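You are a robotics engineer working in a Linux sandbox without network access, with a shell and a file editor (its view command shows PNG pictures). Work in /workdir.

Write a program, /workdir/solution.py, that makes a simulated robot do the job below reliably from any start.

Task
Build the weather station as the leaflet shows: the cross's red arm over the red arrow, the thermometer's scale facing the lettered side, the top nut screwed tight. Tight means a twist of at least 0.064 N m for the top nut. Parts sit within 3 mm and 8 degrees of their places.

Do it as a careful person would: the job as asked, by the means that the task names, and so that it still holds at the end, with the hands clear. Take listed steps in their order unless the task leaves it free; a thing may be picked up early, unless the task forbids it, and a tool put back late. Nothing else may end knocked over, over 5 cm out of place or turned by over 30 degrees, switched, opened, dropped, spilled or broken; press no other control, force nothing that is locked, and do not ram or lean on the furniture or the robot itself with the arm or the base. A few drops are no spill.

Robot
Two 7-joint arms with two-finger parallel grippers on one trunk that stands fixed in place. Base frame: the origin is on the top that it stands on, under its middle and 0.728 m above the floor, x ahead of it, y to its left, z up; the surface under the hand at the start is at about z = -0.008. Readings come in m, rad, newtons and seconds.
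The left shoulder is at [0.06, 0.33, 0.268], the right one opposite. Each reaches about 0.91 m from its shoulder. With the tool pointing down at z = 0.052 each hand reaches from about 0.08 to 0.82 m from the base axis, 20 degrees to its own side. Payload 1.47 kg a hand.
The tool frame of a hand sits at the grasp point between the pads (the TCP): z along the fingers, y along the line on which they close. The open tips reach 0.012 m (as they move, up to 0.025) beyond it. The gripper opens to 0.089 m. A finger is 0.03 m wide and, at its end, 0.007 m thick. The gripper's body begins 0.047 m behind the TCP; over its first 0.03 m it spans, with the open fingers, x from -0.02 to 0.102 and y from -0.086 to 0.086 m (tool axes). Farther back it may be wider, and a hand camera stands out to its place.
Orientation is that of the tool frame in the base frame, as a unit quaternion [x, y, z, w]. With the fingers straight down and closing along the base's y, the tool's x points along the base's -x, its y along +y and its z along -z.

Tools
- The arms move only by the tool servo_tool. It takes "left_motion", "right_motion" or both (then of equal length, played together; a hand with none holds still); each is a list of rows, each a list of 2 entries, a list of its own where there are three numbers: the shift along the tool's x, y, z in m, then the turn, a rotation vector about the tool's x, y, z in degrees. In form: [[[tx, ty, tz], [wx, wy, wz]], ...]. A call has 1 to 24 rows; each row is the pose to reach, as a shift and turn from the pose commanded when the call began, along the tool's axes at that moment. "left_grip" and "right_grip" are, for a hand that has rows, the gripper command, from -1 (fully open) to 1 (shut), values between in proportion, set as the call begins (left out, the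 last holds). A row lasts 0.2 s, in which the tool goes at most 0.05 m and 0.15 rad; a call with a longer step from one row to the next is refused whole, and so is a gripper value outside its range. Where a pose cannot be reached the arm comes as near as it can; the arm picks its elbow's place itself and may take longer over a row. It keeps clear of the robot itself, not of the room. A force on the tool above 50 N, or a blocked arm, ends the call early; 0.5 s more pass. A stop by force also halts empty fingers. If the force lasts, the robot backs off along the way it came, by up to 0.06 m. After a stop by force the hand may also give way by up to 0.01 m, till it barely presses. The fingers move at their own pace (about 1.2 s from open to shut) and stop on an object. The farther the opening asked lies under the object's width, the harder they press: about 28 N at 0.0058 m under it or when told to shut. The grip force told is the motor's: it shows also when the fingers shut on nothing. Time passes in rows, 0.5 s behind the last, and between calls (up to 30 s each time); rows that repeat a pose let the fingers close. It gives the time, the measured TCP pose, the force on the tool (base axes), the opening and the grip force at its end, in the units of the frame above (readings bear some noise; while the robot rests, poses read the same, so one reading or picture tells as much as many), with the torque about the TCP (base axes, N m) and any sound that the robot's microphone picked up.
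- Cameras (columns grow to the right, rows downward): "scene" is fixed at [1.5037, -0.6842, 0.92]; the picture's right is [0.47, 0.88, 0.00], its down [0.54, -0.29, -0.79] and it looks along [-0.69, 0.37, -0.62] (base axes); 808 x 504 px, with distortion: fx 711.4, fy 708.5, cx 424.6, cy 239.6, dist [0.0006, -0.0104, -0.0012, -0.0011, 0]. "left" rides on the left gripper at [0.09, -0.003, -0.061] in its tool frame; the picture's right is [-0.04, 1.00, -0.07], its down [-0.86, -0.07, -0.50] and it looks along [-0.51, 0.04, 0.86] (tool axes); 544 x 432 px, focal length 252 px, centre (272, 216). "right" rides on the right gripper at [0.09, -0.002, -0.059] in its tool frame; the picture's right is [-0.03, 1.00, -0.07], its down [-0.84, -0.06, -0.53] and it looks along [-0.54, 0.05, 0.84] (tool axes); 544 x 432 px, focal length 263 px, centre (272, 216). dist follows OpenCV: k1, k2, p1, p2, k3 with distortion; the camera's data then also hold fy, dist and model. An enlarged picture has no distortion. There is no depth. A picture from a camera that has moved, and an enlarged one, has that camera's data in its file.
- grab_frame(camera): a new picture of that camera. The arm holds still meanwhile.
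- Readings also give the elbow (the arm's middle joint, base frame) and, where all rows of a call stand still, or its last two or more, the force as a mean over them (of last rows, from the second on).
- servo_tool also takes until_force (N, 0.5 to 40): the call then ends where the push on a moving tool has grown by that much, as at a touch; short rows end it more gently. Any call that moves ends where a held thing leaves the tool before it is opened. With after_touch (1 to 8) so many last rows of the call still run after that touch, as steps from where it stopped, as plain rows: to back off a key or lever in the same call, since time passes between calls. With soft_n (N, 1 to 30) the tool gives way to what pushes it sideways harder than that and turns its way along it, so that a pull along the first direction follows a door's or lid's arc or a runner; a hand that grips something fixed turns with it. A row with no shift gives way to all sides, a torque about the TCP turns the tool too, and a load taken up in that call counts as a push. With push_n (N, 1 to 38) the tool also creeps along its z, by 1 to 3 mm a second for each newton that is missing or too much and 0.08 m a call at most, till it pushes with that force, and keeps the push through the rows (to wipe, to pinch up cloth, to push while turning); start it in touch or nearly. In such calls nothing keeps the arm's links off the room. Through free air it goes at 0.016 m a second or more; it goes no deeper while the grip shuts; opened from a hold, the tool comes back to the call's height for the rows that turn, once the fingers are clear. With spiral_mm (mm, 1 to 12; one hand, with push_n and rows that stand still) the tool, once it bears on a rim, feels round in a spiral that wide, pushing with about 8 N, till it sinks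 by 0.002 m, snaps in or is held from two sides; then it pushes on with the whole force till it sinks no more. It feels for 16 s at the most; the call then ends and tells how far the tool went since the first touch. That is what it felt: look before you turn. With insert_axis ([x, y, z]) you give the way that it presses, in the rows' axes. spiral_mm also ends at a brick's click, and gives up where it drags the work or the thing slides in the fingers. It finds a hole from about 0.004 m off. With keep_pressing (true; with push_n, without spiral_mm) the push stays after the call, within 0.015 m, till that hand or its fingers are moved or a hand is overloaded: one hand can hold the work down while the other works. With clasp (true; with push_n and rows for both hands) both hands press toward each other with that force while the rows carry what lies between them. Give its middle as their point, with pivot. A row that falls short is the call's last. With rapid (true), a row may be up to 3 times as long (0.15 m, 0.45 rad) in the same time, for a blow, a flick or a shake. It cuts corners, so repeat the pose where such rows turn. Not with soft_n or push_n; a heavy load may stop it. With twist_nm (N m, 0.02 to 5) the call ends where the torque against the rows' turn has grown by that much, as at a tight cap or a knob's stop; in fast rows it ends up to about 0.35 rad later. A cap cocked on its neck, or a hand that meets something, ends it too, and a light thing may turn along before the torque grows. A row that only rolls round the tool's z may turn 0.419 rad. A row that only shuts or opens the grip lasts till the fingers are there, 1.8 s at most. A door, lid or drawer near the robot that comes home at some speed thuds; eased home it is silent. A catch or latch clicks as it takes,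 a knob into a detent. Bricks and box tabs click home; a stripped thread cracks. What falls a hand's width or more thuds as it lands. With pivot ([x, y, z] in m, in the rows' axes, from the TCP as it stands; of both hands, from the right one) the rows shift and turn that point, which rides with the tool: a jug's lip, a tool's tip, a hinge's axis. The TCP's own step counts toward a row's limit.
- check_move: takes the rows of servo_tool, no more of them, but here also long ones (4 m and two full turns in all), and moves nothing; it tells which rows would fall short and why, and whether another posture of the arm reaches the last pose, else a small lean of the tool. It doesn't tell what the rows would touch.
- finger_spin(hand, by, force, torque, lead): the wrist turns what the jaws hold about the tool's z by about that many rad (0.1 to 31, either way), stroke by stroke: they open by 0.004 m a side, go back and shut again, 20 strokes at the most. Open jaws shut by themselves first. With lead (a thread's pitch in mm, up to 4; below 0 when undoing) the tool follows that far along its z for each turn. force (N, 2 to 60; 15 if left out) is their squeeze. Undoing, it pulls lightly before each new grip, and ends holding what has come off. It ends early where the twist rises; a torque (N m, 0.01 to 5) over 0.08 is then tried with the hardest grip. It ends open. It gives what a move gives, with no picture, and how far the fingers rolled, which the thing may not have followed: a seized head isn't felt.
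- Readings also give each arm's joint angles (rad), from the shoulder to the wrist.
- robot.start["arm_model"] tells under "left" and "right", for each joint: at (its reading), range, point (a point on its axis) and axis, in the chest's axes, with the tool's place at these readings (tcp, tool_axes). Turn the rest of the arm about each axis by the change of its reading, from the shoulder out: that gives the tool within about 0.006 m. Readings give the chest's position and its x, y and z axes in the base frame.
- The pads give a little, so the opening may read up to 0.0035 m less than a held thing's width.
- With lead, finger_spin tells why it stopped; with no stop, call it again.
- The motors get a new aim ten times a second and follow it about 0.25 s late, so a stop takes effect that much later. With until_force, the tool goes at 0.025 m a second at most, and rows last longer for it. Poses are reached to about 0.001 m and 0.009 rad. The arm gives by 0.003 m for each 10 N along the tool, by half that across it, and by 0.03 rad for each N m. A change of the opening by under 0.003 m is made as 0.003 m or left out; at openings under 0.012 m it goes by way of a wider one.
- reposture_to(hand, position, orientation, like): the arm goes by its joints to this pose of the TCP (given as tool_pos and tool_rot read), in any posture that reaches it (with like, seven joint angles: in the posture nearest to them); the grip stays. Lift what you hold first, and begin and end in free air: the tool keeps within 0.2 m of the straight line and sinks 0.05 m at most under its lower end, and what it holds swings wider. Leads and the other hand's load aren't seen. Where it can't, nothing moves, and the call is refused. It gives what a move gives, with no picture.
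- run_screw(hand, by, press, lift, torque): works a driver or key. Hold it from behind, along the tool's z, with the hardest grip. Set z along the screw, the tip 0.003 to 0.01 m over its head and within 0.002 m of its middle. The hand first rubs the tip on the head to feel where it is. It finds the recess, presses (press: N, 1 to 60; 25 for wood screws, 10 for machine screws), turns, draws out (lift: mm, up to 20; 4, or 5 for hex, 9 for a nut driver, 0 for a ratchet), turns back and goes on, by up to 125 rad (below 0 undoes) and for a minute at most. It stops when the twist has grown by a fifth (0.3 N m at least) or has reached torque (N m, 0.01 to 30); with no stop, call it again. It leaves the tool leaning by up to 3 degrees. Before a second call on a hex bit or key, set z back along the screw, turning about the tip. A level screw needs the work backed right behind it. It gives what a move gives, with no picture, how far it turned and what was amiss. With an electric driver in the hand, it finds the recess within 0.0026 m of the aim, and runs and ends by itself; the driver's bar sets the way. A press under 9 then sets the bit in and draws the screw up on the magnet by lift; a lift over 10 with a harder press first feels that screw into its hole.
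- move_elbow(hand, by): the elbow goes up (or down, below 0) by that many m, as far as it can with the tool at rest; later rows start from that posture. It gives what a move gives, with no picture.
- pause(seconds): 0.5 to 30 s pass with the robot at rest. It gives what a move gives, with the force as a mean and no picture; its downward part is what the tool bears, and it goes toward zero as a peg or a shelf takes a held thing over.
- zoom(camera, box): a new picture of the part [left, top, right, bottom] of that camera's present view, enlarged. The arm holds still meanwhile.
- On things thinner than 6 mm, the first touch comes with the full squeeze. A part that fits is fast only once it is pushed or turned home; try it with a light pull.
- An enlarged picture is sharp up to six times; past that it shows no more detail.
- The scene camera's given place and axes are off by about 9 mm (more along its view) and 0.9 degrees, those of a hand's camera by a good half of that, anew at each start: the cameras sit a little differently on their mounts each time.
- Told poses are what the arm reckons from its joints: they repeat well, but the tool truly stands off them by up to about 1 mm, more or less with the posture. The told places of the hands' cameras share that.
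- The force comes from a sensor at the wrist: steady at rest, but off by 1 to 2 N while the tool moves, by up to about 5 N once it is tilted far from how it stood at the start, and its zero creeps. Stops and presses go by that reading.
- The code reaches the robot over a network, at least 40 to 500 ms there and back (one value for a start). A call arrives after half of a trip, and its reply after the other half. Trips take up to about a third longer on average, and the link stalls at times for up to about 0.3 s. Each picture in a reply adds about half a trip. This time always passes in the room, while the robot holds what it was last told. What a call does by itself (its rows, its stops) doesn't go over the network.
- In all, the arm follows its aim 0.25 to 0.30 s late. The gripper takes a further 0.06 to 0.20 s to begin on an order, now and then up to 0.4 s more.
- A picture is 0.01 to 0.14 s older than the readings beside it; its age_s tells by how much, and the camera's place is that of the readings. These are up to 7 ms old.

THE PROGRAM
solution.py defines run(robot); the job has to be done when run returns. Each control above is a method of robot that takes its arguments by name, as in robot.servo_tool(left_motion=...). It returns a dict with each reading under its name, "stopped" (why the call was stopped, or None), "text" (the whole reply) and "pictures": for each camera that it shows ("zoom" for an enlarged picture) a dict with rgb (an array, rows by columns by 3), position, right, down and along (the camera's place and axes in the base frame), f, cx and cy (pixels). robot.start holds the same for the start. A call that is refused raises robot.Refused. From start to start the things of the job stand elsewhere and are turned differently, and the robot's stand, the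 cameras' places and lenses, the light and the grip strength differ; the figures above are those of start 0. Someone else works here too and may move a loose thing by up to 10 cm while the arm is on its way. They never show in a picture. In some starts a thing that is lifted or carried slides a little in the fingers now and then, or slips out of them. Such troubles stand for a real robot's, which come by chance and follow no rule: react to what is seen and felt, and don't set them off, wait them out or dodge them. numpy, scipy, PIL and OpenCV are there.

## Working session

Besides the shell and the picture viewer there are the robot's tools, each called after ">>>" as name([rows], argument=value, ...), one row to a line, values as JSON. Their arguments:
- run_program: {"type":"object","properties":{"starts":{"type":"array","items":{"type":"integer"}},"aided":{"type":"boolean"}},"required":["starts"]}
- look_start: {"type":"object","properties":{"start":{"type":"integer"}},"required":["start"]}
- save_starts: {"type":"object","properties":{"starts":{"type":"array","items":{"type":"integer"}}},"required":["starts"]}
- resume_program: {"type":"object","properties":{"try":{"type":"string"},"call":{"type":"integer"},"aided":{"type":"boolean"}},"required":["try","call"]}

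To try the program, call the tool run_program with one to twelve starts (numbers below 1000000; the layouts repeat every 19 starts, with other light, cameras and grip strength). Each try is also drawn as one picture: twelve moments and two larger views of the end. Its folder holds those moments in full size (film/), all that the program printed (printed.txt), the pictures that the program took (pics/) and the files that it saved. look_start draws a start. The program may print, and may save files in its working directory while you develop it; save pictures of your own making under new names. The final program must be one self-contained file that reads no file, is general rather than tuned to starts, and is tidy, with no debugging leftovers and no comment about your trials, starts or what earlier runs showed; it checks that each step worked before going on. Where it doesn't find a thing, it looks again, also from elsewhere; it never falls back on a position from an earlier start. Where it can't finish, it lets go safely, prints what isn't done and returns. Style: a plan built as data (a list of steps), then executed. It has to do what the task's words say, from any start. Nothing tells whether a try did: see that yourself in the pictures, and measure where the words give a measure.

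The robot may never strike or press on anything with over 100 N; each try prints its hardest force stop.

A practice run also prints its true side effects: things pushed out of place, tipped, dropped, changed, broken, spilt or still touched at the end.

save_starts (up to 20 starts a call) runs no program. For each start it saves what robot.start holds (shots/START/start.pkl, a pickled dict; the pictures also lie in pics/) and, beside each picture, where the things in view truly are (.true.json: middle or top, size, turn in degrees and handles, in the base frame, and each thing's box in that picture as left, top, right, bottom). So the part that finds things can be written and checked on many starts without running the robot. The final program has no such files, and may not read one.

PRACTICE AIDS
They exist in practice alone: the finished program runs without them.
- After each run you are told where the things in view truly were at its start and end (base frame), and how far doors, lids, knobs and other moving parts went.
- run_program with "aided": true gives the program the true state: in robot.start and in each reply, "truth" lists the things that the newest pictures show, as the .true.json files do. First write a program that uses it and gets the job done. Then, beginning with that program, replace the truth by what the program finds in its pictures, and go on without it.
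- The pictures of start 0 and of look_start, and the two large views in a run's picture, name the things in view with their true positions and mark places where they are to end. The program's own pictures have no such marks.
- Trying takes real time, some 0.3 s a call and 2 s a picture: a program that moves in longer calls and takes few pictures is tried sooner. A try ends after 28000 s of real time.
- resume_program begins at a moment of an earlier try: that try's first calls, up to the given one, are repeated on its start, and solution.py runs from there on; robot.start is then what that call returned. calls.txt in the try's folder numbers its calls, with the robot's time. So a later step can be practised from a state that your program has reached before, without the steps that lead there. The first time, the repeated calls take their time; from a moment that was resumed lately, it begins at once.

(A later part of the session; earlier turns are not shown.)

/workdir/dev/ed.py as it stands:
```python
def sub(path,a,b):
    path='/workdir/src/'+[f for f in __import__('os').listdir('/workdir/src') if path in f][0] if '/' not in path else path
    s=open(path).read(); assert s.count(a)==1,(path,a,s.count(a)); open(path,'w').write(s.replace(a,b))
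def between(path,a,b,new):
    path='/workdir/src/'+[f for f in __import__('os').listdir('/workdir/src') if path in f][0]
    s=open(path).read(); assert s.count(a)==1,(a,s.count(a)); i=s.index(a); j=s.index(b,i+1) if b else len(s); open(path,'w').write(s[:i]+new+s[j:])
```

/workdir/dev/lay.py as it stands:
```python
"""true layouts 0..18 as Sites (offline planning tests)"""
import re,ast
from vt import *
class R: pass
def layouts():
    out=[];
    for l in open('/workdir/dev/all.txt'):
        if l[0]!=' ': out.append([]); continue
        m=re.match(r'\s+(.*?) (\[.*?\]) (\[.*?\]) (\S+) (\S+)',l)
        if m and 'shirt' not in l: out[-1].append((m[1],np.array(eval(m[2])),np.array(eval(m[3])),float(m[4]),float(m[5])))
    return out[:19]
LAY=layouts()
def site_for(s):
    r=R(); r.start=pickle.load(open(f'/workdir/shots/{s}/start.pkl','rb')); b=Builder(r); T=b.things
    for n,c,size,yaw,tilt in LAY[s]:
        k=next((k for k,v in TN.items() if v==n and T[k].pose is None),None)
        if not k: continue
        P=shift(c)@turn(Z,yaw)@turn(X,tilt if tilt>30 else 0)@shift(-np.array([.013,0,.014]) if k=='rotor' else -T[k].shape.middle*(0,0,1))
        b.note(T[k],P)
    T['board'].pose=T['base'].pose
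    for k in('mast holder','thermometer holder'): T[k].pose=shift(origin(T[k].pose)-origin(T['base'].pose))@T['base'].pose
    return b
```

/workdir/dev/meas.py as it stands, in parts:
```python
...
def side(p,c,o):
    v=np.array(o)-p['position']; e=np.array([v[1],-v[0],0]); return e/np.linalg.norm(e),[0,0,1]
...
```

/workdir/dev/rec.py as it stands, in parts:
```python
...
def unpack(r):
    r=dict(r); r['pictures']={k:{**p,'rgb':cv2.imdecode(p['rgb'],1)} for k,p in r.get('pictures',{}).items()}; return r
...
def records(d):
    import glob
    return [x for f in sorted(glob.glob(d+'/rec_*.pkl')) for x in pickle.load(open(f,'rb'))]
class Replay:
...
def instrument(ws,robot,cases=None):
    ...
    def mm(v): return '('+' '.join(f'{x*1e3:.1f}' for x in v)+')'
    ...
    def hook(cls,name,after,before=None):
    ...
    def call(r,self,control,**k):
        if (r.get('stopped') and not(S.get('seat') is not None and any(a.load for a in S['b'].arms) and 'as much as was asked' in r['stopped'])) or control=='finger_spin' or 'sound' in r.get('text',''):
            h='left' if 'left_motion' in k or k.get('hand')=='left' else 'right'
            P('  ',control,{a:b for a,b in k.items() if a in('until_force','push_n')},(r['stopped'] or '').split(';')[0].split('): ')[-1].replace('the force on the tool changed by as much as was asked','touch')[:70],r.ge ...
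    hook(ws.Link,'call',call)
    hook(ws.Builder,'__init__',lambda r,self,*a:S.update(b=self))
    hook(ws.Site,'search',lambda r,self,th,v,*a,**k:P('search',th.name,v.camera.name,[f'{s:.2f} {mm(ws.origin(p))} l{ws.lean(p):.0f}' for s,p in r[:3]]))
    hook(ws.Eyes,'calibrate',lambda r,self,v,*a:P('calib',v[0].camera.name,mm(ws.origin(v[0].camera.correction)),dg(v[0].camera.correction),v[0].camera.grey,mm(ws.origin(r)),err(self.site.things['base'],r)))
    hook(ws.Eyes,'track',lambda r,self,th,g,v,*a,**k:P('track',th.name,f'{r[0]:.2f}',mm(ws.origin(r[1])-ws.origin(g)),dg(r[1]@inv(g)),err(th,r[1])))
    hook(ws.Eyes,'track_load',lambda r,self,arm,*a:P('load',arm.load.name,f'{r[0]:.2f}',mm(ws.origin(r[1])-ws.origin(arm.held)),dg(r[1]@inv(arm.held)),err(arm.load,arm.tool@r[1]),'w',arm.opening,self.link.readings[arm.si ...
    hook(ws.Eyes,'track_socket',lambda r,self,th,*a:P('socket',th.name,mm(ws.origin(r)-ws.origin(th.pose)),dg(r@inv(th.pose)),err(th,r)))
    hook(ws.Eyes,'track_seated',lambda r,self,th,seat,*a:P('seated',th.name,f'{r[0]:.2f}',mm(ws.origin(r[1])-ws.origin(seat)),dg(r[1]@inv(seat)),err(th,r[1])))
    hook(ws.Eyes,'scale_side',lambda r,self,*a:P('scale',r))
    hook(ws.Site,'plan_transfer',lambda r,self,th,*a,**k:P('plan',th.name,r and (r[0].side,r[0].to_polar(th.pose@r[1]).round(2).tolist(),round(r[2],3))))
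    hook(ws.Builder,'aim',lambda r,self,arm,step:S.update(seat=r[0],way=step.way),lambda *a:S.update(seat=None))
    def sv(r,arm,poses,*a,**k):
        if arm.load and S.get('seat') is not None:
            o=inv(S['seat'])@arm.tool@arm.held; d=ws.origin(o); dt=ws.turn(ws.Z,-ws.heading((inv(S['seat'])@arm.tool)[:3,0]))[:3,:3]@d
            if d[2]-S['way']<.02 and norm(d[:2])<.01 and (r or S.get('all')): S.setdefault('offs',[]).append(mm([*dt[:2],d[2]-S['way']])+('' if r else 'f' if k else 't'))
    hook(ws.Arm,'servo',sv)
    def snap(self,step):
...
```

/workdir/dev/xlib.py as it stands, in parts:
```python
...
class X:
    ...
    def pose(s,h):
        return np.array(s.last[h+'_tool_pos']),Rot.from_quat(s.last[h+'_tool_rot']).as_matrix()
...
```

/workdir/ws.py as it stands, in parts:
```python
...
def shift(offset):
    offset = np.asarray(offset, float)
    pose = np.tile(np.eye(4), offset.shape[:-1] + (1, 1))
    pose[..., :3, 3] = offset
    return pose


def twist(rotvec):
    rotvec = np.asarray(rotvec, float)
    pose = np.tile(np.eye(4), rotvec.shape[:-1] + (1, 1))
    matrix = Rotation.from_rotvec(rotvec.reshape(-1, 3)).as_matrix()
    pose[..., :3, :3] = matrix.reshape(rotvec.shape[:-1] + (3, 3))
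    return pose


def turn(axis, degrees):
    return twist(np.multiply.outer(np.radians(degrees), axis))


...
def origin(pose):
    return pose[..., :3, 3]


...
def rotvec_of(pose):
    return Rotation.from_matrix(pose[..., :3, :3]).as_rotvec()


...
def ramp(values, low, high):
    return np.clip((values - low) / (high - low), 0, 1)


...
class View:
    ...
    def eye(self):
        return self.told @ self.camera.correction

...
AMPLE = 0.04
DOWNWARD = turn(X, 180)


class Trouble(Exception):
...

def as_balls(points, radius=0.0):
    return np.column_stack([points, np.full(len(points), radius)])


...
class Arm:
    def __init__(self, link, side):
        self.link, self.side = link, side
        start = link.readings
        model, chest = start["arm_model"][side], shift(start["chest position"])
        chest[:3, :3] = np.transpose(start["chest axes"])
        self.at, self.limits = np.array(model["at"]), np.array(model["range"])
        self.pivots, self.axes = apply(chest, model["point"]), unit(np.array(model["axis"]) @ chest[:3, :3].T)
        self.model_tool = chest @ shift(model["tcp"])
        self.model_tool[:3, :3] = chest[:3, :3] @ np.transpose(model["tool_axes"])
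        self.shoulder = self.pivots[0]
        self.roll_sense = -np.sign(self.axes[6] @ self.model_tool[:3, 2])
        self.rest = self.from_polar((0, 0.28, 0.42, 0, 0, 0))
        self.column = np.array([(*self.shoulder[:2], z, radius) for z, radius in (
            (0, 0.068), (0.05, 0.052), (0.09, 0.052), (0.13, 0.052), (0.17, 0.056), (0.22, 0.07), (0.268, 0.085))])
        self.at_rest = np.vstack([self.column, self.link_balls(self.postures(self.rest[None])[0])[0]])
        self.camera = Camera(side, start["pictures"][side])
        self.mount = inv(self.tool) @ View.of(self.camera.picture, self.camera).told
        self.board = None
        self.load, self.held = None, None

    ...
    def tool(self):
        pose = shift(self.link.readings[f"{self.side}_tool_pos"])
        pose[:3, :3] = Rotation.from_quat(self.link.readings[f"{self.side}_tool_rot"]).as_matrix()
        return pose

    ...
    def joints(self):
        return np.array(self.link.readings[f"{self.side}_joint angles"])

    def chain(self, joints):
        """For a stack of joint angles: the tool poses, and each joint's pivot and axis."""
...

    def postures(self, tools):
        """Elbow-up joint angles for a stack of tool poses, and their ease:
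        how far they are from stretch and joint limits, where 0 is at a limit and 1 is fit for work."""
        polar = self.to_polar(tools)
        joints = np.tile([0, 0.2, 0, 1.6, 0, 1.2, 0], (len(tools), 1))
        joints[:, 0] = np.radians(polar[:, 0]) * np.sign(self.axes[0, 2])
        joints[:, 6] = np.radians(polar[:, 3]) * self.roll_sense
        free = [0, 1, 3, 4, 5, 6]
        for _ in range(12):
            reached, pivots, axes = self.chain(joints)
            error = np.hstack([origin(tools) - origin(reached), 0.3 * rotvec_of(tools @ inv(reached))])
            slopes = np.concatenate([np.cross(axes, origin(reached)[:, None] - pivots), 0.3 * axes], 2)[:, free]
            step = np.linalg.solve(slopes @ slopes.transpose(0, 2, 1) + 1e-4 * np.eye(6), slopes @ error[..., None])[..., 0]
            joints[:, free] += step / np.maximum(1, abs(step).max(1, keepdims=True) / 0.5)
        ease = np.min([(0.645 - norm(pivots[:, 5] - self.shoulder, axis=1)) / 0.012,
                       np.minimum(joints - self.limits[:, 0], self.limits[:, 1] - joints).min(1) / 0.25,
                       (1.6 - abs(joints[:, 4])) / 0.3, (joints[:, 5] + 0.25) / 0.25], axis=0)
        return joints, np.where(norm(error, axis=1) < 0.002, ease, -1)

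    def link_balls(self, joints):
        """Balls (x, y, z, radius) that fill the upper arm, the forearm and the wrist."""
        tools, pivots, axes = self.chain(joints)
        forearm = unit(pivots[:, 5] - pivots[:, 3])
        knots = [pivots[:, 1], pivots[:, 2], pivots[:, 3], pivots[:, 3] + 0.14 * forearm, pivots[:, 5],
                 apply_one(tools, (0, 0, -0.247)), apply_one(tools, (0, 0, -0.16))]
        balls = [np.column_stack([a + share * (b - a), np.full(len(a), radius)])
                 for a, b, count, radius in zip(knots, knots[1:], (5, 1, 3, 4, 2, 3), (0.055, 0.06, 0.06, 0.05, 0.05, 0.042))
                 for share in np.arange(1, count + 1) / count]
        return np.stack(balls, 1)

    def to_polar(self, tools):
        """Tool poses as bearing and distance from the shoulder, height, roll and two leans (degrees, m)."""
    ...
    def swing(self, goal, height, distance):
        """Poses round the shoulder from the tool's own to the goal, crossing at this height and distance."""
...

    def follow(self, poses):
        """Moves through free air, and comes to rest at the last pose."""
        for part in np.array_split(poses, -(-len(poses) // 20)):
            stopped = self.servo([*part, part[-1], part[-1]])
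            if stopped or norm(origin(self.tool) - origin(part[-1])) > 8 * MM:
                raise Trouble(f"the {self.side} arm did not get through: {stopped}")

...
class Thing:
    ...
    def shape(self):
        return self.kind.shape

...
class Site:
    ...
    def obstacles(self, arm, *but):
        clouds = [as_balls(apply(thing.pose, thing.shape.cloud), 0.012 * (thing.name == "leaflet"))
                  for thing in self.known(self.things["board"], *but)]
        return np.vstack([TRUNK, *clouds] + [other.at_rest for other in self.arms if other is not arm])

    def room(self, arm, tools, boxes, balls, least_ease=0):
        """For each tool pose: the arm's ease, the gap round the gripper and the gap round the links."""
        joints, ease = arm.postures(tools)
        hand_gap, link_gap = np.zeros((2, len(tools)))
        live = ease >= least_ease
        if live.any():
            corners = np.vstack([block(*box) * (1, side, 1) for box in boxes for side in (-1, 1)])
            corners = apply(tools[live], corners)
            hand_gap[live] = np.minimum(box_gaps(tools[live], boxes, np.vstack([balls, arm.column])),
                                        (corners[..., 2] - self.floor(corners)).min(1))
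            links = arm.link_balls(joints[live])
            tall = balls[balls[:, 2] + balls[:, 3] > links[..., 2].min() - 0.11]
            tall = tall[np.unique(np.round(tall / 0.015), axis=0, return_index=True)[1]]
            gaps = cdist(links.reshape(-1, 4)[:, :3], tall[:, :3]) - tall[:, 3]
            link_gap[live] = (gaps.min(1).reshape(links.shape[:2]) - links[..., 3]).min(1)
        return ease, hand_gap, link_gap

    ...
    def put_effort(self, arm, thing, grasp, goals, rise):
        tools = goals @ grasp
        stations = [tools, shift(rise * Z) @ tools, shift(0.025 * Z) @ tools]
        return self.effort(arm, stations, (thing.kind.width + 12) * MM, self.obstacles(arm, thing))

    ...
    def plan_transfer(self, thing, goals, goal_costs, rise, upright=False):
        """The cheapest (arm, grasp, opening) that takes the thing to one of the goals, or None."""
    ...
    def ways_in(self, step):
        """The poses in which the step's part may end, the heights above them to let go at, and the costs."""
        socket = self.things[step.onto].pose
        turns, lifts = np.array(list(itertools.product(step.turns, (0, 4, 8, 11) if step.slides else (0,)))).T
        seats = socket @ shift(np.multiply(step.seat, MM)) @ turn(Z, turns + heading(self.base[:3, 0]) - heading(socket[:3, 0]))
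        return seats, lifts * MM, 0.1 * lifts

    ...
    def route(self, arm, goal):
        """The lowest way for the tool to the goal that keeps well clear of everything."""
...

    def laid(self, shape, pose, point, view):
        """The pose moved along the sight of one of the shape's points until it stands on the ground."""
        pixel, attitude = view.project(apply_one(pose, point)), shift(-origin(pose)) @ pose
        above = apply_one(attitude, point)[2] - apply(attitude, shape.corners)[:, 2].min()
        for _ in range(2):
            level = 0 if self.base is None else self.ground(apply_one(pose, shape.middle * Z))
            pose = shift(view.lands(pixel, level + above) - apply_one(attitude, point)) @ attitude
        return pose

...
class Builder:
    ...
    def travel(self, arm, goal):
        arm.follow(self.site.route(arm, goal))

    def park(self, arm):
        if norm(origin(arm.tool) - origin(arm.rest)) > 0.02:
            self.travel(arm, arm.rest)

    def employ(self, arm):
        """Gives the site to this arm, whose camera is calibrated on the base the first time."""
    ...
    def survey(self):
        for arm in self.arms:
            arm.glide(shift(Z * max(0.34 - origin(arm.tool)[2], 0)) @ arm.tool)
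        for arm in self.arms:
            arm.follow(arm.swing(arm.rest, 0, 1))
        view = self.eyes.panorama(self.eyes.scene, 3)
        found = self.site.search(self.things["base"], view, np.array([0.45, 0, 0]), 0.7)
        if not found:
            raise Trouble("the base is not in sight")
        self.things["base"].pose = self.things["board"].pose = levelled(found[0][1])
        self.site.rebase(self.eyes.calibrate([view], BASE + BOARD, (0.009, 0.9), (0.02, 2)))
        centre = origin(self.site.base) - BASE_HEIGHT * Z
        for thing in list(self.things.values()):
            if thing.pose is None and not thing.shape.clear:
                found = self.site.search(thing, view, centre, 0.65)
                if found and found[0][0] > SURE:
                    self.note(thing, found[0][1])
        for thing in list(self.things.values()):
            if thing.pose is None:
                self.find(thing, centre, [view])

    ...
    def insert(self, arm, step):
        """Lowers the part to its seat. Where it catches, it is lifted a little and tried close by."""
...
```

View /workdir/dev/v.png

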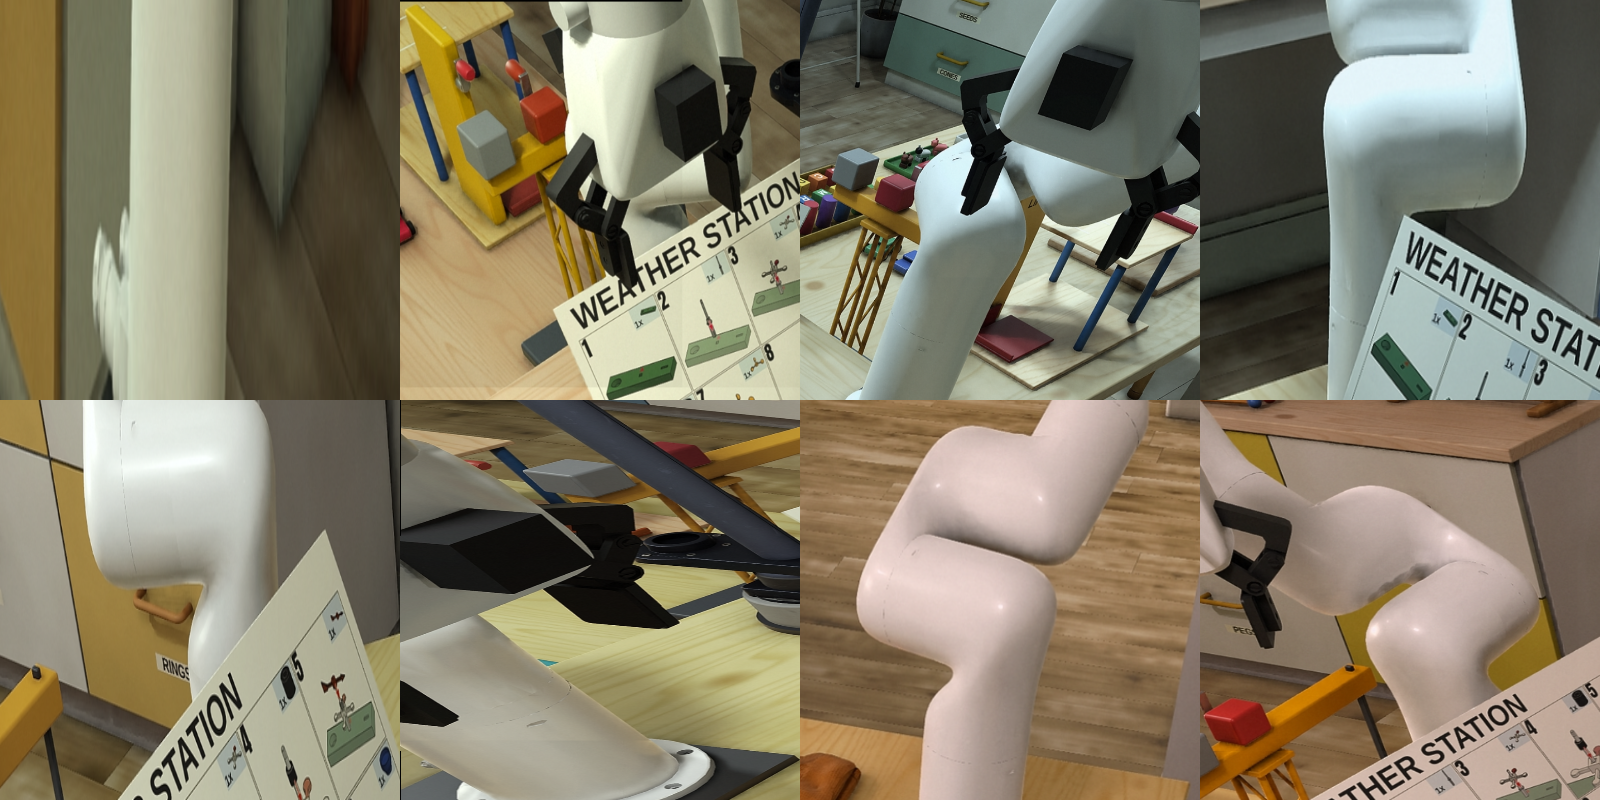

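```bash
cd /workdir/dev && cat > /tmp/t.py <<'E'
import sys; sys.path.insert(0,'/workdir/dev')
from lay import *
import rec
for run in ('012_start16','013_start3'):
    Rr=rec.records('/workdir/runs/'+run)
    r=R(); r.start=rec.unpack(Rr[0][2]); b=Builder(r); n0=0
    for i,(n,k,rep) in enumerate(Rr[1:],1):
        if n=='servo_tool':
            a=b.arms[0] if 'left_motion' in k else b.arms[1]
            rows=np.array(k[a.side+'_motion'])
            if norm(rows[-1,0])>.1 or norm(rows[-1,1])>30:
                P=a.tool@shift(rows[:,0])@twist(np.radians(rows[:,1]))
                q=a.joints[None].copy(); q0=q[0].copy()
                for T in P:
                    for _ in range(6):
                        t,pv,ax=a.chain(q); e=np.hstack([origin(T)-origin(t[0]),rotvec_of(T@inv(t[0]))])
                        J=np.concatenate([np.cross(ax[0],origin(t[0])-pv[0]),ax[0]],1).T
                        q=q+np.linalg.pinv(J)@e*.5
                q1=np.array(rep[a.side+'_joint angles']); n0+=1
                if n0<32: print(i,a.side[0],'q0',q0[[0,2]].round(2),'pred',q[0,[0,2]].round(2),'act',q1[[0,2]].round(2),'q2,4,5,7',q1[[1,3,4,6]].round(1))
        if not isinstance(rep,str): b.link.readings.update(rep)
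print(b.arms[0].axes.round(2),b.arms[1].axes.round(2),b.arms[1].pivots.round(3),b.arms[1].limits)
E
python3 /tmp/t.py
```

```text
3 l q0 [ 1.26 -0.88] pred [ 0.66 -0.56] act [ 0.64 -0.56] q2,4,5,7 [-0.6  2.  -0.3 -1.1]
4 l q0 [ 0.64 -0.56] pred [ 0.1  -0.32] act [ 0.11 -0.32] q2,4,5,7 [-0.7  2.  -0.2  0.3]
5 r q0 [0.67 0.  ] pred [ 0.23 -0.1 ] act [ 0.23 -0.1 ] q2,4,5,7 [-0.4  2.  -0.  -1.2]
6 r q0 [ 0.23 -0.1 ] pred [-0.27 -0.1 ] act [-0.27 -0.1 ] q2,4,5,7 [-0.6  2.  -0.1  0.1]
16 l q0 [ 0.11 -0.32] pred [ 0.63 -0.3 ] act [ 0.62 -0.29] q2,4,5,7 [-0.5  2.3 -0.3 -0.7]
17 l q0 [ 0.62 -0.29] pred [ 0.99 -0.15] act [ 0.96 -0.11] q2,4,5,7 [-0.1  2.4 -0.5 -1.4]
19 l q0 [ 0.96 -0.11] pred [ 0.86 -0.24] act [ 0.9  -0.28] q2,4,5,7 [ 0.4  1.6  0.1 -0.5]
21 l q0 [ 0.9  -0.28] pred [ 1.31 -0.5 ] act [ 1.27 -0.45] q2,4,5,7 [ 0.2  1.9 -0.3  1.5]
23 l q0 [ 1.27 -0.45] pred [ 0.92 -0.6 ] act [ 0.94 -0.62] q2,4,5,7 [0.5 1.5 0.5 2.3]
25 l q0 [ 0.94 -0.62] pred [ 0.6  -0.63] act [ 0.6  -0.63] q2,4,5,7 [-0.7  2.6 -0.4  2.9]
28 l q0 [ 0.59 -0.62] pred [ 1.13 -0.64] act [ 1.07 -0.57] q2,4,5,7 [0.2 1.9 0.1 2.2]
29 l q0 [ 1.07 -0.57] pred [ 1.17 -0.31] act [ 1.18 -0.33] q2,4,5,7 [0.7 1.2 0.2 1.9]
37 l q0 [ 1.21 -0.35] pred [ 1.01 -0.45] act [ 0.99 -0.42] q2,4,5,7 [0.4 1.6 0.2 1.6]
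47 l q0 [ 1.03 -0.46] pred [ 0.65 -0.56] act [ 0.65 -0.56] q2,4,5,7 [-0.8  2.  -0.4  0.6]
48 r q0 [-0.27 -0.1 ] pred [0.06 0.35] act [0.08 0.33] q2,4,5,7 [0.3 1.7 0.3 1.3]
50 r q0 [0.08 0.33] pred [0.16 0.52] act [0.18 0.5 ] q2,4,5,7 [ 0.3  1.7 -0.2  0.2]
52 r q0 [0.18 0.5 ] pred [-0.26  0.75] act [-0.28  0.78] q2,4,5,7 [ 0.4  1.7  0.  -1.7]
54 r q0 [-0.28  0.78] pred [-0.17  1.04] act [-0.15  1.01] q2,4,5,7 [-0.1  2.2 -0.5 -2.4]
57 r q0 [-0.15  1.01] pred [-0.39  0.8 ] act [-0.43  0.84] q2,4,5,7 [-0.1  2.4 -0.1 -1.7]
58 r q0 [-0.43  0.84] pred [-0.7   0.66] act [-0.65  0.6 ] q2,4,5,7 [-0.1  2.5  0.1 -0.9]
66 r q0 [-0.65  0.6 ] pred [-0.09  0.85] act [-0.13  0.91] q2,4,5,7 [ 0.5  1.6 -0.4 -0.7]
74 r q0 [-0.1   0.83] pred [-0.16  0.92] act [-0.17  0.94] q2,4,5,7 [ 0.4  1.7 -0.3 -0.7]
77 r q0 [-0.17  0.94] pred [-0.63  0.96] act [-0.6   0.93] q2,4,5,7 [ 0.2  2.2 -0.3 -1.3]
85 r q0 [-0.56  0.87] pred [-0.17  1.02] act [-0.16  1.  ] q2,4,5,7 [ 0.5  1.6 -0.5 -1.2]
94 r q0 [-0.16  0.92] pred [-0.22  1.03] act [-0.22  1.02] q2,4,5,7 [ 0.5  1.7 -0.4 -1.2]
97 r q0 [-0.22  1.02] pred [-0.18  0.57] act [-0.18  0.56] q2,4,5,7 [ 0.4  1.7 -0.3  0.4]
98 r q0 [-0.18  0.56] pred [-0.12  0.17] act [-0.12  0.17] q2,4,5,7 [ 0.6  1.6 -0.1  1.7]
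106 r q0 [-0.12  0.17] pred [0.15 0.52] act [0.18 0.48] q2,4,5,7 [ 0.2  1.8 -0.1  1.7]
176 r q0 [0.3  0.32] pred [-0.13 -0.18] act [-0.13 -0.18] q2,4,5,7 [-0.6  2.  -0.1  0.1]
178 l q0 [ 0.64 -0.56] pred [ 1.41 -1.15] act [ 1.36 -1.1 ] q2,4,5,7 [-0.   2.4  0.   0. ]
186 l q0 [ 1.31 -1.03] pred [ 1.41 -0.88] act [ 1.42 -0.89] q2,4,5,7 [ 0.4  1.7  0.4 -0.3]
3 l q0 [ 1.13 -0.47] pred [ 0.67 -0.29] act [ 0.67 -0.29] q2,4,5,7 [-0.6  2.1 -0.2 -1.1]
4 l q0 [ 0.67 -0.29] pred [ 0.23 -0.14] act [ 0.21 -0.13] q2,4,5,7 [-0.6  2.  -0.1  0.1]
5 r q0 [ 1.02 -0.36] pred [ 0.61 -0.23] act [ 0.59 -0.22] q2,4,5,7 [-0.5  2.1 -0.1 -1.1]
6 r q0 [ 0.59 -0.22] pred [ 0.16 -0.1 ] act [ 0.17 -0.1 ] q2,4,5,7 [-0.6  2.  -0.1  0.1]
16 r q0 [ 0.17 -0.1 ] pred [0.24 0.08] act [0.22 0.09] q2,4,5,7 [0.3 1.8 0.3 1.2]
18 r q0 [0.22 0.09] pred [0.36 0.29] act [0.36 0.29] q2,4,5,7 [ 0.3  1.7 -0.1  0.1]
20 r q0 [0.36 0.29] pred [0.08 0.54] act [0.08 0.54] q2,4,5,7 [ 0.7  1.1 -0.  -1.6]
22 r q0 [0.08 0.54] pred [0.06 0.79] act [0.07 0.78] q2,4,5,7 [-0.3  2.4 -0.3 -2.6]
24 r q0 [0.07 0.78] pred [-0.17  0.32] act [-0.16  0.3 ] q2,4,5,7 [-0.6  2.6 -0.  -2.5]
26 r q0 [-0.16  0.3 ] pred [-0.48  0.41] act [-0.5   0.42] q2,4,5,7 [-0.7  2.4  0.2 -1.5]
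27 r q0 [-0.5   0.42] pred [-0.92  0.5 ] act [-0.9   0.49] q2,4,5,7 [-0.8  2.   0.3 -0.5]
28 l q0 [ 0.21 -0.13] pred [ 0.62 -0.22] act [ 0.6 -0.2] q2,4,5,7 [-0.2  2.  -0.  -1.2]
29 l q0 [ 0.6 -0.2] pred [ 0.77 -0.05] act [ 0.8  -0.08] q2,4,5,7 [ 0.2  1.7  0.  -2.4]
31 l q0 [ 0.8  -0.08] pred [ 0.74 -0.24] act [ 0.7 -0.2] q2,4,5,7 [ 0.1  2.   0.4 -1.3]
33 l q0 [ 0.7 -0.2] pred [ 0.93 -0.36] act [ 0.96 -0.39] q2,4,5,7 [0.4 1.6 0.2 0.5]
35 l q0 [ 0.96 -0.39] pred [ 0.98 -0.55] act [ 0.94 -0.51] q2,4,5,7 [0.  2.1 0.4 1.7]
[[ 0.    0.   -1.  ]
 [ 0.91  0.42  0.  ]
 [ 0.24 -0.51 -0.83]
 [ 0.65  0.71 -0.25]
 [-0.73  0.68  0.06]
 [ 0.69  0.73  0.  ]
 [ 0.   -0.    1.  ]] [[ 0.    0.    1.  ]
 [-0.85  0.52  0.  ]
 [-0.22 -0.35  0.91]
 [-0.63  0.76  0.15]
 [ 0.75  0.65 -0.13]
 [-0.65  0.76  0.  ]
 [ 0.    0.   -1.  ]] [[ 0.06  -0.33   0.268]
 [ 0.06  -0.33   0.268]
 [-0.003 -0.434  0.535]
 [ 0.036 -0.405  0.555]
 [ 0.309 -0.186  0.585]
 [ 0.309 -0.186  0.585]
 [ 0.367 -0.137  0.488]] [[-3.05433  3.05433]
 [-2.02458  2.05949]
 [-3.05433  3.05433]
 [-0.05236  3.15905]
 [-3.05433  3.05433]
 [-1.65806  3.10669]
 [-3.05433  3.05433]]
```

```bash
cd /workdir/dev && cat > /tmp/e.py <<'E'
from ed import *
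between('40_arm','    def postures(self, tools):','    def link_balls','''    def nearer(self, joints, tools, free):
        """The joint angles after the least change of the free ones toward the tool poses, and the miss before it."""
        reached, pivots, axes = self.chain(joints)
        error = np.hstack([origin(tools) - origin(reached), 0.3 * rotvec_of(tools @ inv(reached))])
        slopes = np.concatenate([np.cross(axes, origin(reached)[:, None] - pivots), 0.3 * axes], 2) * free[:, None]
        step = np.linalg.solve(slopes @ slopes.swapaxes(1, 2) + 1e-4 * np.eye(7), slopes @ error[..., None])[..., 0]
        return joints + step / np.maximum(1, abs(step).max(1, keepdims=True) / 0.5), norm(error, axis=1)

    def postures(self, tools, swivel=0):
        """Elbow-up joint angles for a stack of tool poses, with the third joint at the swivel, and their ease:
        how far they are from stretch and joint limits, where 0 is at a limit and 1 is fit for work."""
        polar = self.to_polar(tools)
        joints = np.tile([0, 0.2, 0, 1.6, 0, 1.2, 0], (len(tools), 1))
        joints[:, 0] = np.radians(polar[:, 0]) * np.sign(self.axes[0, 2]) - swivel
        joints[:, 2] = swivel
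        joints[:, 6] = np.radians(polar[:, 3]) * self.roll_sense
        for _ in range(12):
            joints, miss = self.nearer(joints, tools, np.arange(7) != 2)
        ease = np.min([(0.645 - norm(self.chain(joints)[1][:, 5] - self.shoulder, axis=1)) / 0.012,
                       self.leeway(joints) / 0.25,
                       (1.6 - abs(joints[:, 4])) / 0.3,
                       (joints[:, 5] + 0.25) / 0.25], axis=0)
        return joints, np.where(miss < 0.002, ease, -1)

    def leeway(self, joints):
        return np.minimum(joints - self.limits[:, 0], self.limits[:, 1] - joints).min(-1)

    def drift(self, joints, tools):
        """The joint angles that the arm picks by itself through the tool poses, from each of a stack of postures."""
        track = []
        for tool in tools:
            for _ in range(2):
                joints = self.nearer(joints, tool, np.ones(7))[0]
            track.append(joints)
        return np.stack(track, 1)

    def housing(self, joints):
        """The ball round the housing that stands out sideways from the shoulder."""
        outward = self.chain(joints)[2][:, 1] * np.sign(self.axes[0, 2])
        return as_balls(self.shoulder + 0.075 * outward, 0.058)[:, None]

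''')
sub('40_arm','''        self.at_rest = np.vstack([self.column, self.link_balls(self.postures(self.rest[None])[0])[0]])
''','''        self.at_rest = np.vstack([self.column, self.link_balls(self.postures(self.rest[None], REST_SWIVEL)[0])[0]])
''')
sub('40_arm','DOWNWARD = turn(X, 180)\n','DOWNWARD = turn(X, 180)\nREST_SWIVEL = -0.25\n')
sub('40_arm','''    def follow(self, poses):''','''    def reposture(self, tool, swivel):
        self.link.call("reposture_to", hand=self.side, position=origin(tool).tolist(),
                       orientation=Rotation.from_matrix(tool[:3, :3]).as_quat().tolist(),
                       like=self.postures(tool[None], swivel)[0][0].tolist())

    def swivel_to(self, swivel):
        """Swings the elbow round, in steps so small that the tool stays where it is."""
        tool, now = self.tool, self.joints[2]
        for angle in np.linspace(now, swivel, 1 + int(np.ceil(abs(swivel - now) / 0.35)))[1:]:
            self.reposture(tool, angle)

    def follow(self, poses):''')
between('60_site','            links = arm.link_balls(joints[live])','        return ease, hand_gap','''            link_gap[live] = ball_gaps(arm.link_balls(joints[live]), balls)
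''')
sub('40_arm','''def as_balls(''','''def ball_gaps(links, balls):
    """For each set of link balls, the least distance to the other balls."""
    tall = balls[balls[:, 2] + balls[:, 3] > links[..., 2].min() - 0.11]
    tall = tall[np.unique(np.round(tall / 0.015), axis=0, return_index=True)[1]]
    gaps = cdist(links.reshape(-1, 4)[:, :3], tall[:, :3]) - tall[:, 3]
    return (gaps.min(1).reshape(links.shape[:-1]) - links[..., 3]).min(-1)


def as_balls(''')
sub('60_site','''    def laid(self''','''    def swivel_for(self, arm, path):
        """The swivel of the elbow to set out with, so that the shoulder and the links stay clear along a path."""
        swivels = np.array([arm.joints[2], 0.3, 0, -0.3, -0.6, -0.9, -1.2])
        starts, ease = arm.postures(np.tile(arm.tool, (len(swivels), 1, 1)), swivels)
        starts[0], ease[0] = arm.joints, 1
        tracks = arm.drift(starts, path)
        joints = tracks.reshape(-1, 7)
        gaps = ball_gaps(np.hstack([arm.link_balls(joints), arm.housing(joints)]), self.obstacles(arm, arm.load))
        strain = 400 * np.maximum(0.008 - gaps, 0) + 4 * ramp(arm.leeway(joints), 0.15, -0.1)
        costs = strain.reshape(tracks.shape[:2]).max(1) + tracks[:, -1, 2] ** 2 + 0.7 * (swivels != swivels[0])
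        return swivels[np.where(ease > 0, costs, np.inf).argmin()]

    def laid(self''')
sub('80_builder','''        arm.follow(self.site.route(arm, goal))
''','''        path = self.site.route(arm, goal)
        arm.swivel_to(self.site.swivel_for(arm, path))
        arm.follow(path)
''')
sub('80_builder','''            self.travel(arm, arm.rest)
''','''            self.travel(arm, arm.rest)
            arm.swivel_to(REST_SWIVEL)
''')
sub('80_builder','arm.follow(arm.swing(arm.rest, 0, 1))','arm.reposture(arm.rest, REST_SWIVEL)')
sub('/workdir/dev/rec.py',"    hook(ws.Eyes,'scale_side'","    hook(ws.Arm,'swivel_to',lambda r,a,s:S['q'][2]!=s and P('swivel',a.side,S['q'][[0,2]],a.joints[[0,2]],mm(ws.origin(a.tool)-S['p'])),lambda a,s:S.update(q=a.joints,p=ws.origin(a.tool)))\n    hook(ws.Eyes,'scale_side'")
E
python3 /tmp/e.py 2>&1 || PYTHONPATH=. python3 /tmp/e.py; bash build.sh; cat build.sh
```

```text
Traceback (most recent call last):
  File "/tmp/e.py", line 1, in <module>
    from ed import *
ModuleNotFoundError: No module named 'ed'
#!/bin/bash
cd /workdir && cat src/[0-9]*.py > ws.py
```

```bash
cd /workdir/dev && cat > /tmp/t.py <<'E'
import sys; sys.path.insert(0,'/workdir/dev')
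from lay import *
def setq(a,q):
    t=a.chain(q[None])[0][0]; r=a.link.readings
    r[a.side+'_joint angles']=q.tolist(); r[a.side+'_tool_pos']=origin(t).tolist(); r[a.side+'_tool_rot']=Rotation.from_matrix(t[:3,:3]).as_quat().tolist()
for s in (1,3,4,5,17):
    b=site_for(s); print('layout',s)
    for a in b.arms: setq(a,a.postures(a.rest[None],REST_SWIVEL)[0][0])
    if s==1: print([a.joints.round(2) for a in b.arms])
    def go(a,goal):
        t=time.time(); p=b.site.route(a,goal); t1=time.time(); sw=b.site.swivel_for(a,p); t2=time.time(); ch=sw!=a.joints[2]
        q=a.postures(a.tool[None],sw)[0] if ch else a.joints[None]
        tr=a.drift(q,p)[0]; setq(a,tr[-1]); ob=b.site.obstacles(a)
        return f'{"*%.1f "%sw if ch else ""}q1min {tr[:,0].min():.1f} q3 {tr[-1,2]:.1f} h{ball_gaps(a.housing(tr),ob).min()*1e3:.0f} l{ball_gaps(a.link_balls(tr),ob).min()*1e3:.0f} {t2-t1:.1f}s'
    for st in PLAN:
        th=b.things[st.part]; seats,lifts,costs=b.site.ways_in(st); goals=shift(np.outer(lifts,Z))@seats
        pl=b.site.plan_transfer(th,goals,costs,st.way+HOVER,st.screwed)
        if pl:
            a,g,o=pl; r1=go(a,th.pose@g@shift(-STANDOFF*Z))
            i=np.argmin(costs+b.site.put_effort(a,th,g,goals,st.way+HOVER)); r2=go(a,shift((st.way+HOVER)*Z)@seats[i]@g)
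            if (a.side=='left')==(s==5): print(' ',st.part,a.side,r1,'|',r2)
        else: i=0
        th.pose=seats[i]; th.fitted=True
E
python3 /tmp/t.py
```

```text
layout 1
[array([ 0.42, -0.63, -0.25,  2.02, -0.15,  1.74,  0.19]), array([ 0.42, -0.63, -0.25,  2.02, -0.15,  1.74,  0.19])]
  mast right q1min -0.3 q3 -0.3 h24 l69 0.0s | q1min -0.3 q3 -0.3 h25 l63 0.1s
  cross right q1min -0.2 q3 -0.7 h28 l47 0.0s | q1min -0.2 q3 -0.5 h32 l48 0.0s
  lower spacer right q1min 0.2 q3 -0.7 h57 l47 0.0s | q1min 0.2 q3 -0.7 h59 l48 0.0s
  vane right q1min -0.3 q3 -0.4 h25 l19 0.0s | q1min -0.2 q3 -0.8 h28 l21 0.0s
  upper spacer right q1min 0.5 q3 -0.5 h75 l33 0.0s | q1min 0.5 q3 -0.8 h76 l35 0.0s
  rotor right q1min 0.7 q3 -0.3 h88 l21 0.0s | *0.3 q1min 0.0 q3 -0.1 h47 l21 0.0s
  nut right q1min 0.1 q3 0.1 h48 l26 0.0s | q1min -0.0 q3 -0.1 h43 l32 0.0s
  tube right q1min 0.0 q3 0.3 h46 l41 0.0s | q1min -0.1 q3 -0.2 h34 l46 0.0s
  funnel right q1min -0.1 q3 0.3 h34 l51 0.0s | q1min -0.2 q3 -0.2 h32 l54 0.0s
  thermometer right q1min -0.1 q3 0.5 h33 l61 0.0s | q1min -0.1 q3 0.1 h40 l59 0.0s
layout 3
  cross right q1min 0.2 q3 -0.6 h25 l82 0.0s | q1min 0.3 q3 -0.2 h27 l71 0.0s
  vane right q1min 0.5 q3 -0.7 h43 l59 0.0s | q1min 0.5 q3 -0.2 h44 l59 0.0s
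  upper spacer right q1min 0.9 q3 -0.3 h69 l36 0.0s | q1min 1.2 q3 -0.7 h91 l38 0.0s
layout 4
  mast right q1min 0.4 q3 -0.2 h13 l59 0.0s | q1min 0.4 q3 0.1 h15 l58 0.0s
  cross right q1min 0.3 q3 -0.3 h7 l39 0.0s | q1min 0.3 q3 -0.0 h10 l41 0.0s
  vane right *-0.3 q1min 0.4 q3 -0.4 h12 l18 0.0s | q1min 0.4 q3 -0.7 h15 l24 0.0s
  rotor right q1min 1.3 q3 -0.2 h78 l44 0.0s | q1min 1.0 q3 -0.4 h61 l45 0.0s
  nut right q1min 1.1 q3 -0.0 h63 l43 0.0s | q1min 1.1 q3 -0.4 h62 l44 0.0s
  tube right q1min 1.1 q3 0.0 h63 l49 0.0s | q1min 0.7 q3 -0.5 h37 l43 0.0s
  thermometer right q1min 0.7 q3 -0.1 h38 l46 0.0s | q1min 1.2 q3 -0.3 h73 l58 0.0s
layout 5
  mast left q1min 0.5 q3 0.1 h59 l45 0.0s | q1min 0.7 q3 -0.0 h74 l46 0.0s
  cross left q1min 0.7 q3 0.2 h75 l32 0.0s | q1min 0.3 q3 0.4 h44 l32 0.0s
  upper spacer left q1min 0.3 q3 -0.1 h44 l33 0.0s | q1min 0.3 q3 0.3 h48 l35 0.0s
  rotor left q1min 0.1 q3 0.1 h30 l52 0.0s | q1min 0.1 q3 0.4 h31 l51 0.0s
  nut left q1min 0.3 q3 -0.1 h45 l41 0.0s | q1min 0.4 q3 0.3 h51 l43 0.0s
  funnel left q1min -0.0 q3 -0.0 h24 l53 0.0s | q1min -0.0 q3 0.4 h22 l36 0.0s
  thermometer left q1min -0.0 q3 0.3 h23 l38 0.0s | q1min -0.2 q3 0.6 h14 l52 0.0s
layout 17
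  mast right q1min -0.2 q3 -0.3 h19 l70 0.0s | q1min -0.2 q3 -0.1 h20 l62 0.0s
  cross right *-0.3 q1min -0.3 q3 -0.5 h11 l45 0.0s | q1min -0.2 q3 -0.2 h15 l46 0.0s
  lower spacer right q1min 0.2 q3 -0.2 h50 l42 0.0s | q1min 0.2 q3 -0.3 h50 l44 0.0s
  vane right q1min -0.2 q3 -0.3 h21 l27 0.0s | q1min -0.1 q3 -0.4 h24 l30 0.0s
  upper spacer right q1min 0.5 q3 -0.2 h66 l65 0.0s | q1min 0.4 q3 -0.4 h65 l64 0.0s
  rotor right q1min 0.5 q3 0.1 h66 l27 0.0s | q1min -0.1 q3 0.1 h28 l29 0.0s
  nut right q1min -0.3 q3 0.6 h8 l64 0.0s | *0.0 q1min 0.0 q3 0.0 h36 l64 0.0s
  tube right q1min 0.1 q3 0.3 h39 l56 0.0s | q1min -0.1 q3 -0.1 h28 l57 0.0s
  funnel right q1min -0.1 q3 0.2 h28 l34 0.0s | q1min -0.0 q3 -0.1 h30 l36 0.0s
  thermometer right q1min -0.0 q3 0.2 h30 l61 0.0s | q1min 0.3 q3 -0.0 h56 l58 0.0s
```

>>> run_program(starts=[16,3,1,0], aided=true)

```text
start 16: the program ran to its end; ended at 1011 s after 479 calls; force stops 0; side effects: none; picture: runs/014_start16/film.png
truly, at the start (base frame, m): mast middle [0.422, -0.208, 0.079], turned -89.0 degrees; direction cross middle [0.449, -0.351, 0.008], turned 47.0 degrees; spacer middle [0.507, -0.192, 0.008], turned -74.0 degrees; wind vane middle [0.662, -0.316, 0.013], turned 71.0 degrees; spacer middle [0.46, 0.221, 0.008], turned 68.0 degrees; wind cup rotor middle [0.609, 0.334, 0.013], turned 109.0 degrees; rain tube middle [0.365, 0.353, 0.037], turned -106.0 degrees; rain funnel middle [0.289, 0.248, 0.006], turned -102.0 degrees; thermometer middle [0.415, 0.187, 0.049], turned -89.0 degrees; top nut middle [0.601, 0.137, 0.008], turned -31.0 degrees; leaflet middle [0.211, -0.072, 0.123], turned 93.0 degrees; weather station base middle [0.508, -0.006, 0.014], turned 91.0 degrees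; grey work board middle [0.528, -0.006, 0.005], turned 91.0 degrees; orange t-shirt middle [0.286, 0.582, 0.001], its own corners (two of the hem, then the upper outer ends) [[0.256, 0.691, 0.004], [0.332, 0.691, -0.002], [0.352, 0.613, 0.0], [0.222, 0.61, 0.001]], the middle of its top edge [0.279, 0.693, 0.0], 28% lying open
truly, at the end (base frame, m): mast middle [0.479, 0.0, 0.064], turned 139.0 degrees; direction cross middle [0.475, -0.001, 0.059], turned -40.0 degrees; spacer middle [0.485, 0.001, 0.072], turned 141.0 degrees; wind vane middle [0.498, 0.002, 0.089], turned -40.0 degrees; spacer middle [0.504, 0.004, 0.098], turned -94.0 degrees; wind cup rotor middle [0.528, -0.001, 0.108], turned -34.0 degrees; rain tube middle [0.365, 0.353, 0.037], turned -106.0 degrees; rain funnel middle [0.289, 0.248, 0.006], turned -102.0 degrees; thermometer middle [0.415, 0.187, 0.049], turned -89.0 degrees; top nut middle [0.523, 0.007, 0.123], turned -168.0 degrees; weather station base middle [0.508, -0.006, 0.014], turned 91.0 degrees; grey work board middle [0.528, -0.006, 0.005], turned 91.0 degrees; orange t-shirt middle [0.286, 0.582, 0.001], its own corners (two of the hem, then the upper outer ends) [[0.256, 0.691, 0.004], [0.332, 0.691, -0.002], [0.352, 0.613, 0.0], [0.222, 0.61, 0.001]], the middle of its top edge [0.279, 0.693, 0.0], 28% lying open; leaflet middle [0.211, -0.072, 0.123], turned 93.0 degrees
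6 placed; 4 troubles; TypeError: 'NoneType' object is not subscriptable

start 3: the program ran to its end; ended at 400 s after 174 calls; force stops 0; side effects: none; picture: runs/014_start3/film.png
truly, at the start (base frame, m): mast middle [0.371, -0.204, 0.086], turned 178.0 degrees; direction cross middle [0.312, -0.372, 0.015], turned -133.0 degrees; spacer middle [0.402, -0.161, 0.015], turned 122.0 degrees; wind vane middle [0.549, -0.426, 0.02], turned -34.0 degrees; spacer middle [0.338, 0.25, 0.006], turned 129.0 degrees; wind cup rotor middle [0.685, 0.348, 0.02], turned -18.0 degrees; rain tube middle [0.438, 0.121, 0.044], turned -79.0 degrees; rain funnel middle [0.618, 0.182, 0.022], turned -42.0 degrees; thermometer middle [0.438, 0.185, 0.056], turned -100.0 degrees; top nut middle [0.571, 0.414, 0.006], turned -115.0 degrees; leaflet middle [0.197, -0.021, 0.13], turned 88.0 degrees; weather station base middle [0.494, -0.022, 0.021], turned 80.0 degrees; grey work board middle [0.513, -0.025, 0.012], turned 80.0 degrees
truly, at the end (base frame, m): mast middle [0.494, -0.022, 0.092], turned -100.0 degrees; direction cross middle [0.494, -0.022, 0.085], turned 80.0 degrees; spacer middle [0.402, -0.161, 0.015], turned 122.0 degrees; wind vane middle [0.495, -0.022, 0.122], turned 4.0 degrees; spacer middle [0.494, -0.022, 0.101], turned 133.0 degrees; wind cup rotor middle [0.685, 0.348, 0.02], turned -18.0 degrees; rain tube middle [0.438, 0.121, 0.044], turned -79.0 degrees; rain funnel middle [0.618, 0.182, 0.022], turned -42.0 degrees; thermometer middle [0.438, 0.185, 0.056], turned -100.0 degrees; top nut middle [0.571, 0.414, 0.006], turned -115.0 degrees
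4 placed; 8 troubles; [ 174 t399 c24] swivel right [ 0.511 -0.297] [ 0.41  -0.241] (0.0 0.3 -0.3)

start 1: the program ran to its end; ended at 34 s after 22 calls; force stops 0; side effects: none; picture: runs/014_start1/film.png
truly, at the start (base frame, m): mast middle [0.4, -0.563, 0.081], turned -100.0 degrees; direction cross middle [0.376, -0.703, 0.01], turned -112.0 degrees; spacer middle [0.501, -0.54, 0.01], turned 14.0 degrees; wind vane middle [0.63, -0.64, 0.015], turned 67.0 degrees; spacer middle [0.648, -0.301, 0.01], turned 79.0 degrees; wind cup rotor middle [0.674, 0.008, 0.016], turned -10.0 degrees; rain tube middle [0.452, 0.084, 0.031], turned -63.0 degrees; rain funnel middle [0.438, -0.022, 0.018], turned 75.0 degrees; thermometer middle [0.418, -0.169, 0.051], turned -93.0 degrees; top nut middle [0.654, -0.118, 0.01], turned -143.0 degrees; leaflet middle [0.229, -0.285, 0.126], turned 85.0 degrees; weather station base middle [0.499, -0.368, 0.016], turned 87.0 degrees; grey work board middle [0.519, -0.369, 0.008], turned 87.0 degrees; orange t-shirt middle [0.314, 0.233, 0.004], its own corners (two of the hem, then the upper outer ends) [[0.292, 0.344, 0.007], [0.367, 0.339, 0.001], [0.382, 0.26, 0.002], [0.253, 0.265, 0.004]], the middle of its top edge [0.315, 0.344, 0.002], 28% lying open
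truly, at the end (base frame, m): mast middle [0.4, -0.563, 0.081], turned -100.0 degrees; direction cross middle [0.376, -0.703, 0.01], turned -112.0 degrees; spacer middle [0.501, -0.54, 0.01], turned 14.0 degrees; wind vane middle [0.63, -0.64, 0.015], turned 67.0 degrees; spacer middle [0.648, -0.301, 0.01], turned 79.0 degrees; wind cup rotor middle [0.674, 0.008, 0.016], turned -10.0 degrees; rain tube middle [0.452, 0.084, 0.031], turned -63.0 degrees; rain funnel middle [0.438, -0.022, 0.018], turned 75.0 degrees; thermometer middle [0.418, -0.169, 0.051], turned -93.0 degrees; top nut middle [0.654, -0.118, 0.01], turned -143.0 degrees; weather station base middle [0.499, -0.368, 0.016], turned 87.0 degrees; leaflet middle [0.229, -0.285, 0.126], turned 85.0 degrees; grey work board middle [0.519, -0.369, 0.008], turned 87.0 degrees
0 placed; 8 troubles; Trouble: the left arm did not get through: None

start 0: the program ran to its end; ended at 231 s after 118 calls; force stops 0; side effects: none; picture: runs/014_start0/film.png
truly, at the start (base frame, m): mast middle [0.3, -0.055, 0.08], turned -178.0 degrees; direction cross middle [0.16, -0.079, 0.009], turned -135.0 degrees; spacer middle [0.447, -0.205, 0.009], turned 130.0 degrees; wind vane middle [0.27, -0.307, 0.014], turned 173.0 degrees; spacer middle [0.697, -0.17, 0.009], turned -159.0 degrees; wind cup rotor middle [0.897, -0.17, 0.015], turned -44.0 degrees; rain tube middle [0.599, 0.026, 0.038], turned 50.0 degrees; rain funnel middle [0.769, -0.042, 0.016], turned 95.0 degrees; thermometer middle [0.689, 0.009, 0.05], turned -169.0 degrees; top nut middle [0.751, 0.063, 0.009], turned -95.0 degrees; leaflet middle [0.48, 0.171, 0.125], turned 9.0 degrees; weather station base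 middle [0.512, -0.111, 0.015], turned 9.0 degrees; grey work board middle [0.515, -0.131, 0.006], turned 9.0 degrees
truly, at the end (base frame, m): mast middle [0.512, -0.111, 0.086], turned -171.0 degrees; direction cross middle [0.512, -0.111, 0.079], turned 9.0 degrees; spacer middle [0.447, -0.205, 0.009], turned 130.0 degrees; wind vane middle [0.27, -0.307, 0.014], turned 173.0 degrees; spacer middle [0.512, -0.112, 0.095], turned -148.0 degrees; wind cup rotor middle [0.897, -0.17, 0.015], turned -44.0 degrees; rain tube middle [0.599, 0.026, 0.038], turned 50.0 degrees; rain funnel middle [0.769, -0.042, 0.016], turned 95.0 degrees; thermometer middle [0.689, 0.009, 0.05], turned -169.0 degrees; top nut middle [0.751, 0.063, 0.009], turned -95.0 degrees; toy crane crank middle [0.443, 0.617, 0.17], turned to -0.0 degrees (shut 0.0, open 720.0); toy crane jib middle [0.457, 0.579, 0.137], turned to 0.0 degrees (shut 0.0, open 90.0); leaflet middle [0.48, 0.171, 0.125], turned 9.0 degrees
truly, parts that move: toy crane crank turns from 0 (shut) to 720 (open) degrees: -0 at the start, -0 to -0 on the way, -0 at the end; toy crane jib turns from 0 (shut) to 90 (open) degrees: 0 at the start, 0 to 0 on the way, 0 at the end
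3 placed; 8 troubles; [ 118 t231 c14] swivel left [ 0.407 -0.239] [ 0.407 -0.239] (0.1 -0.1 -0.2)
```

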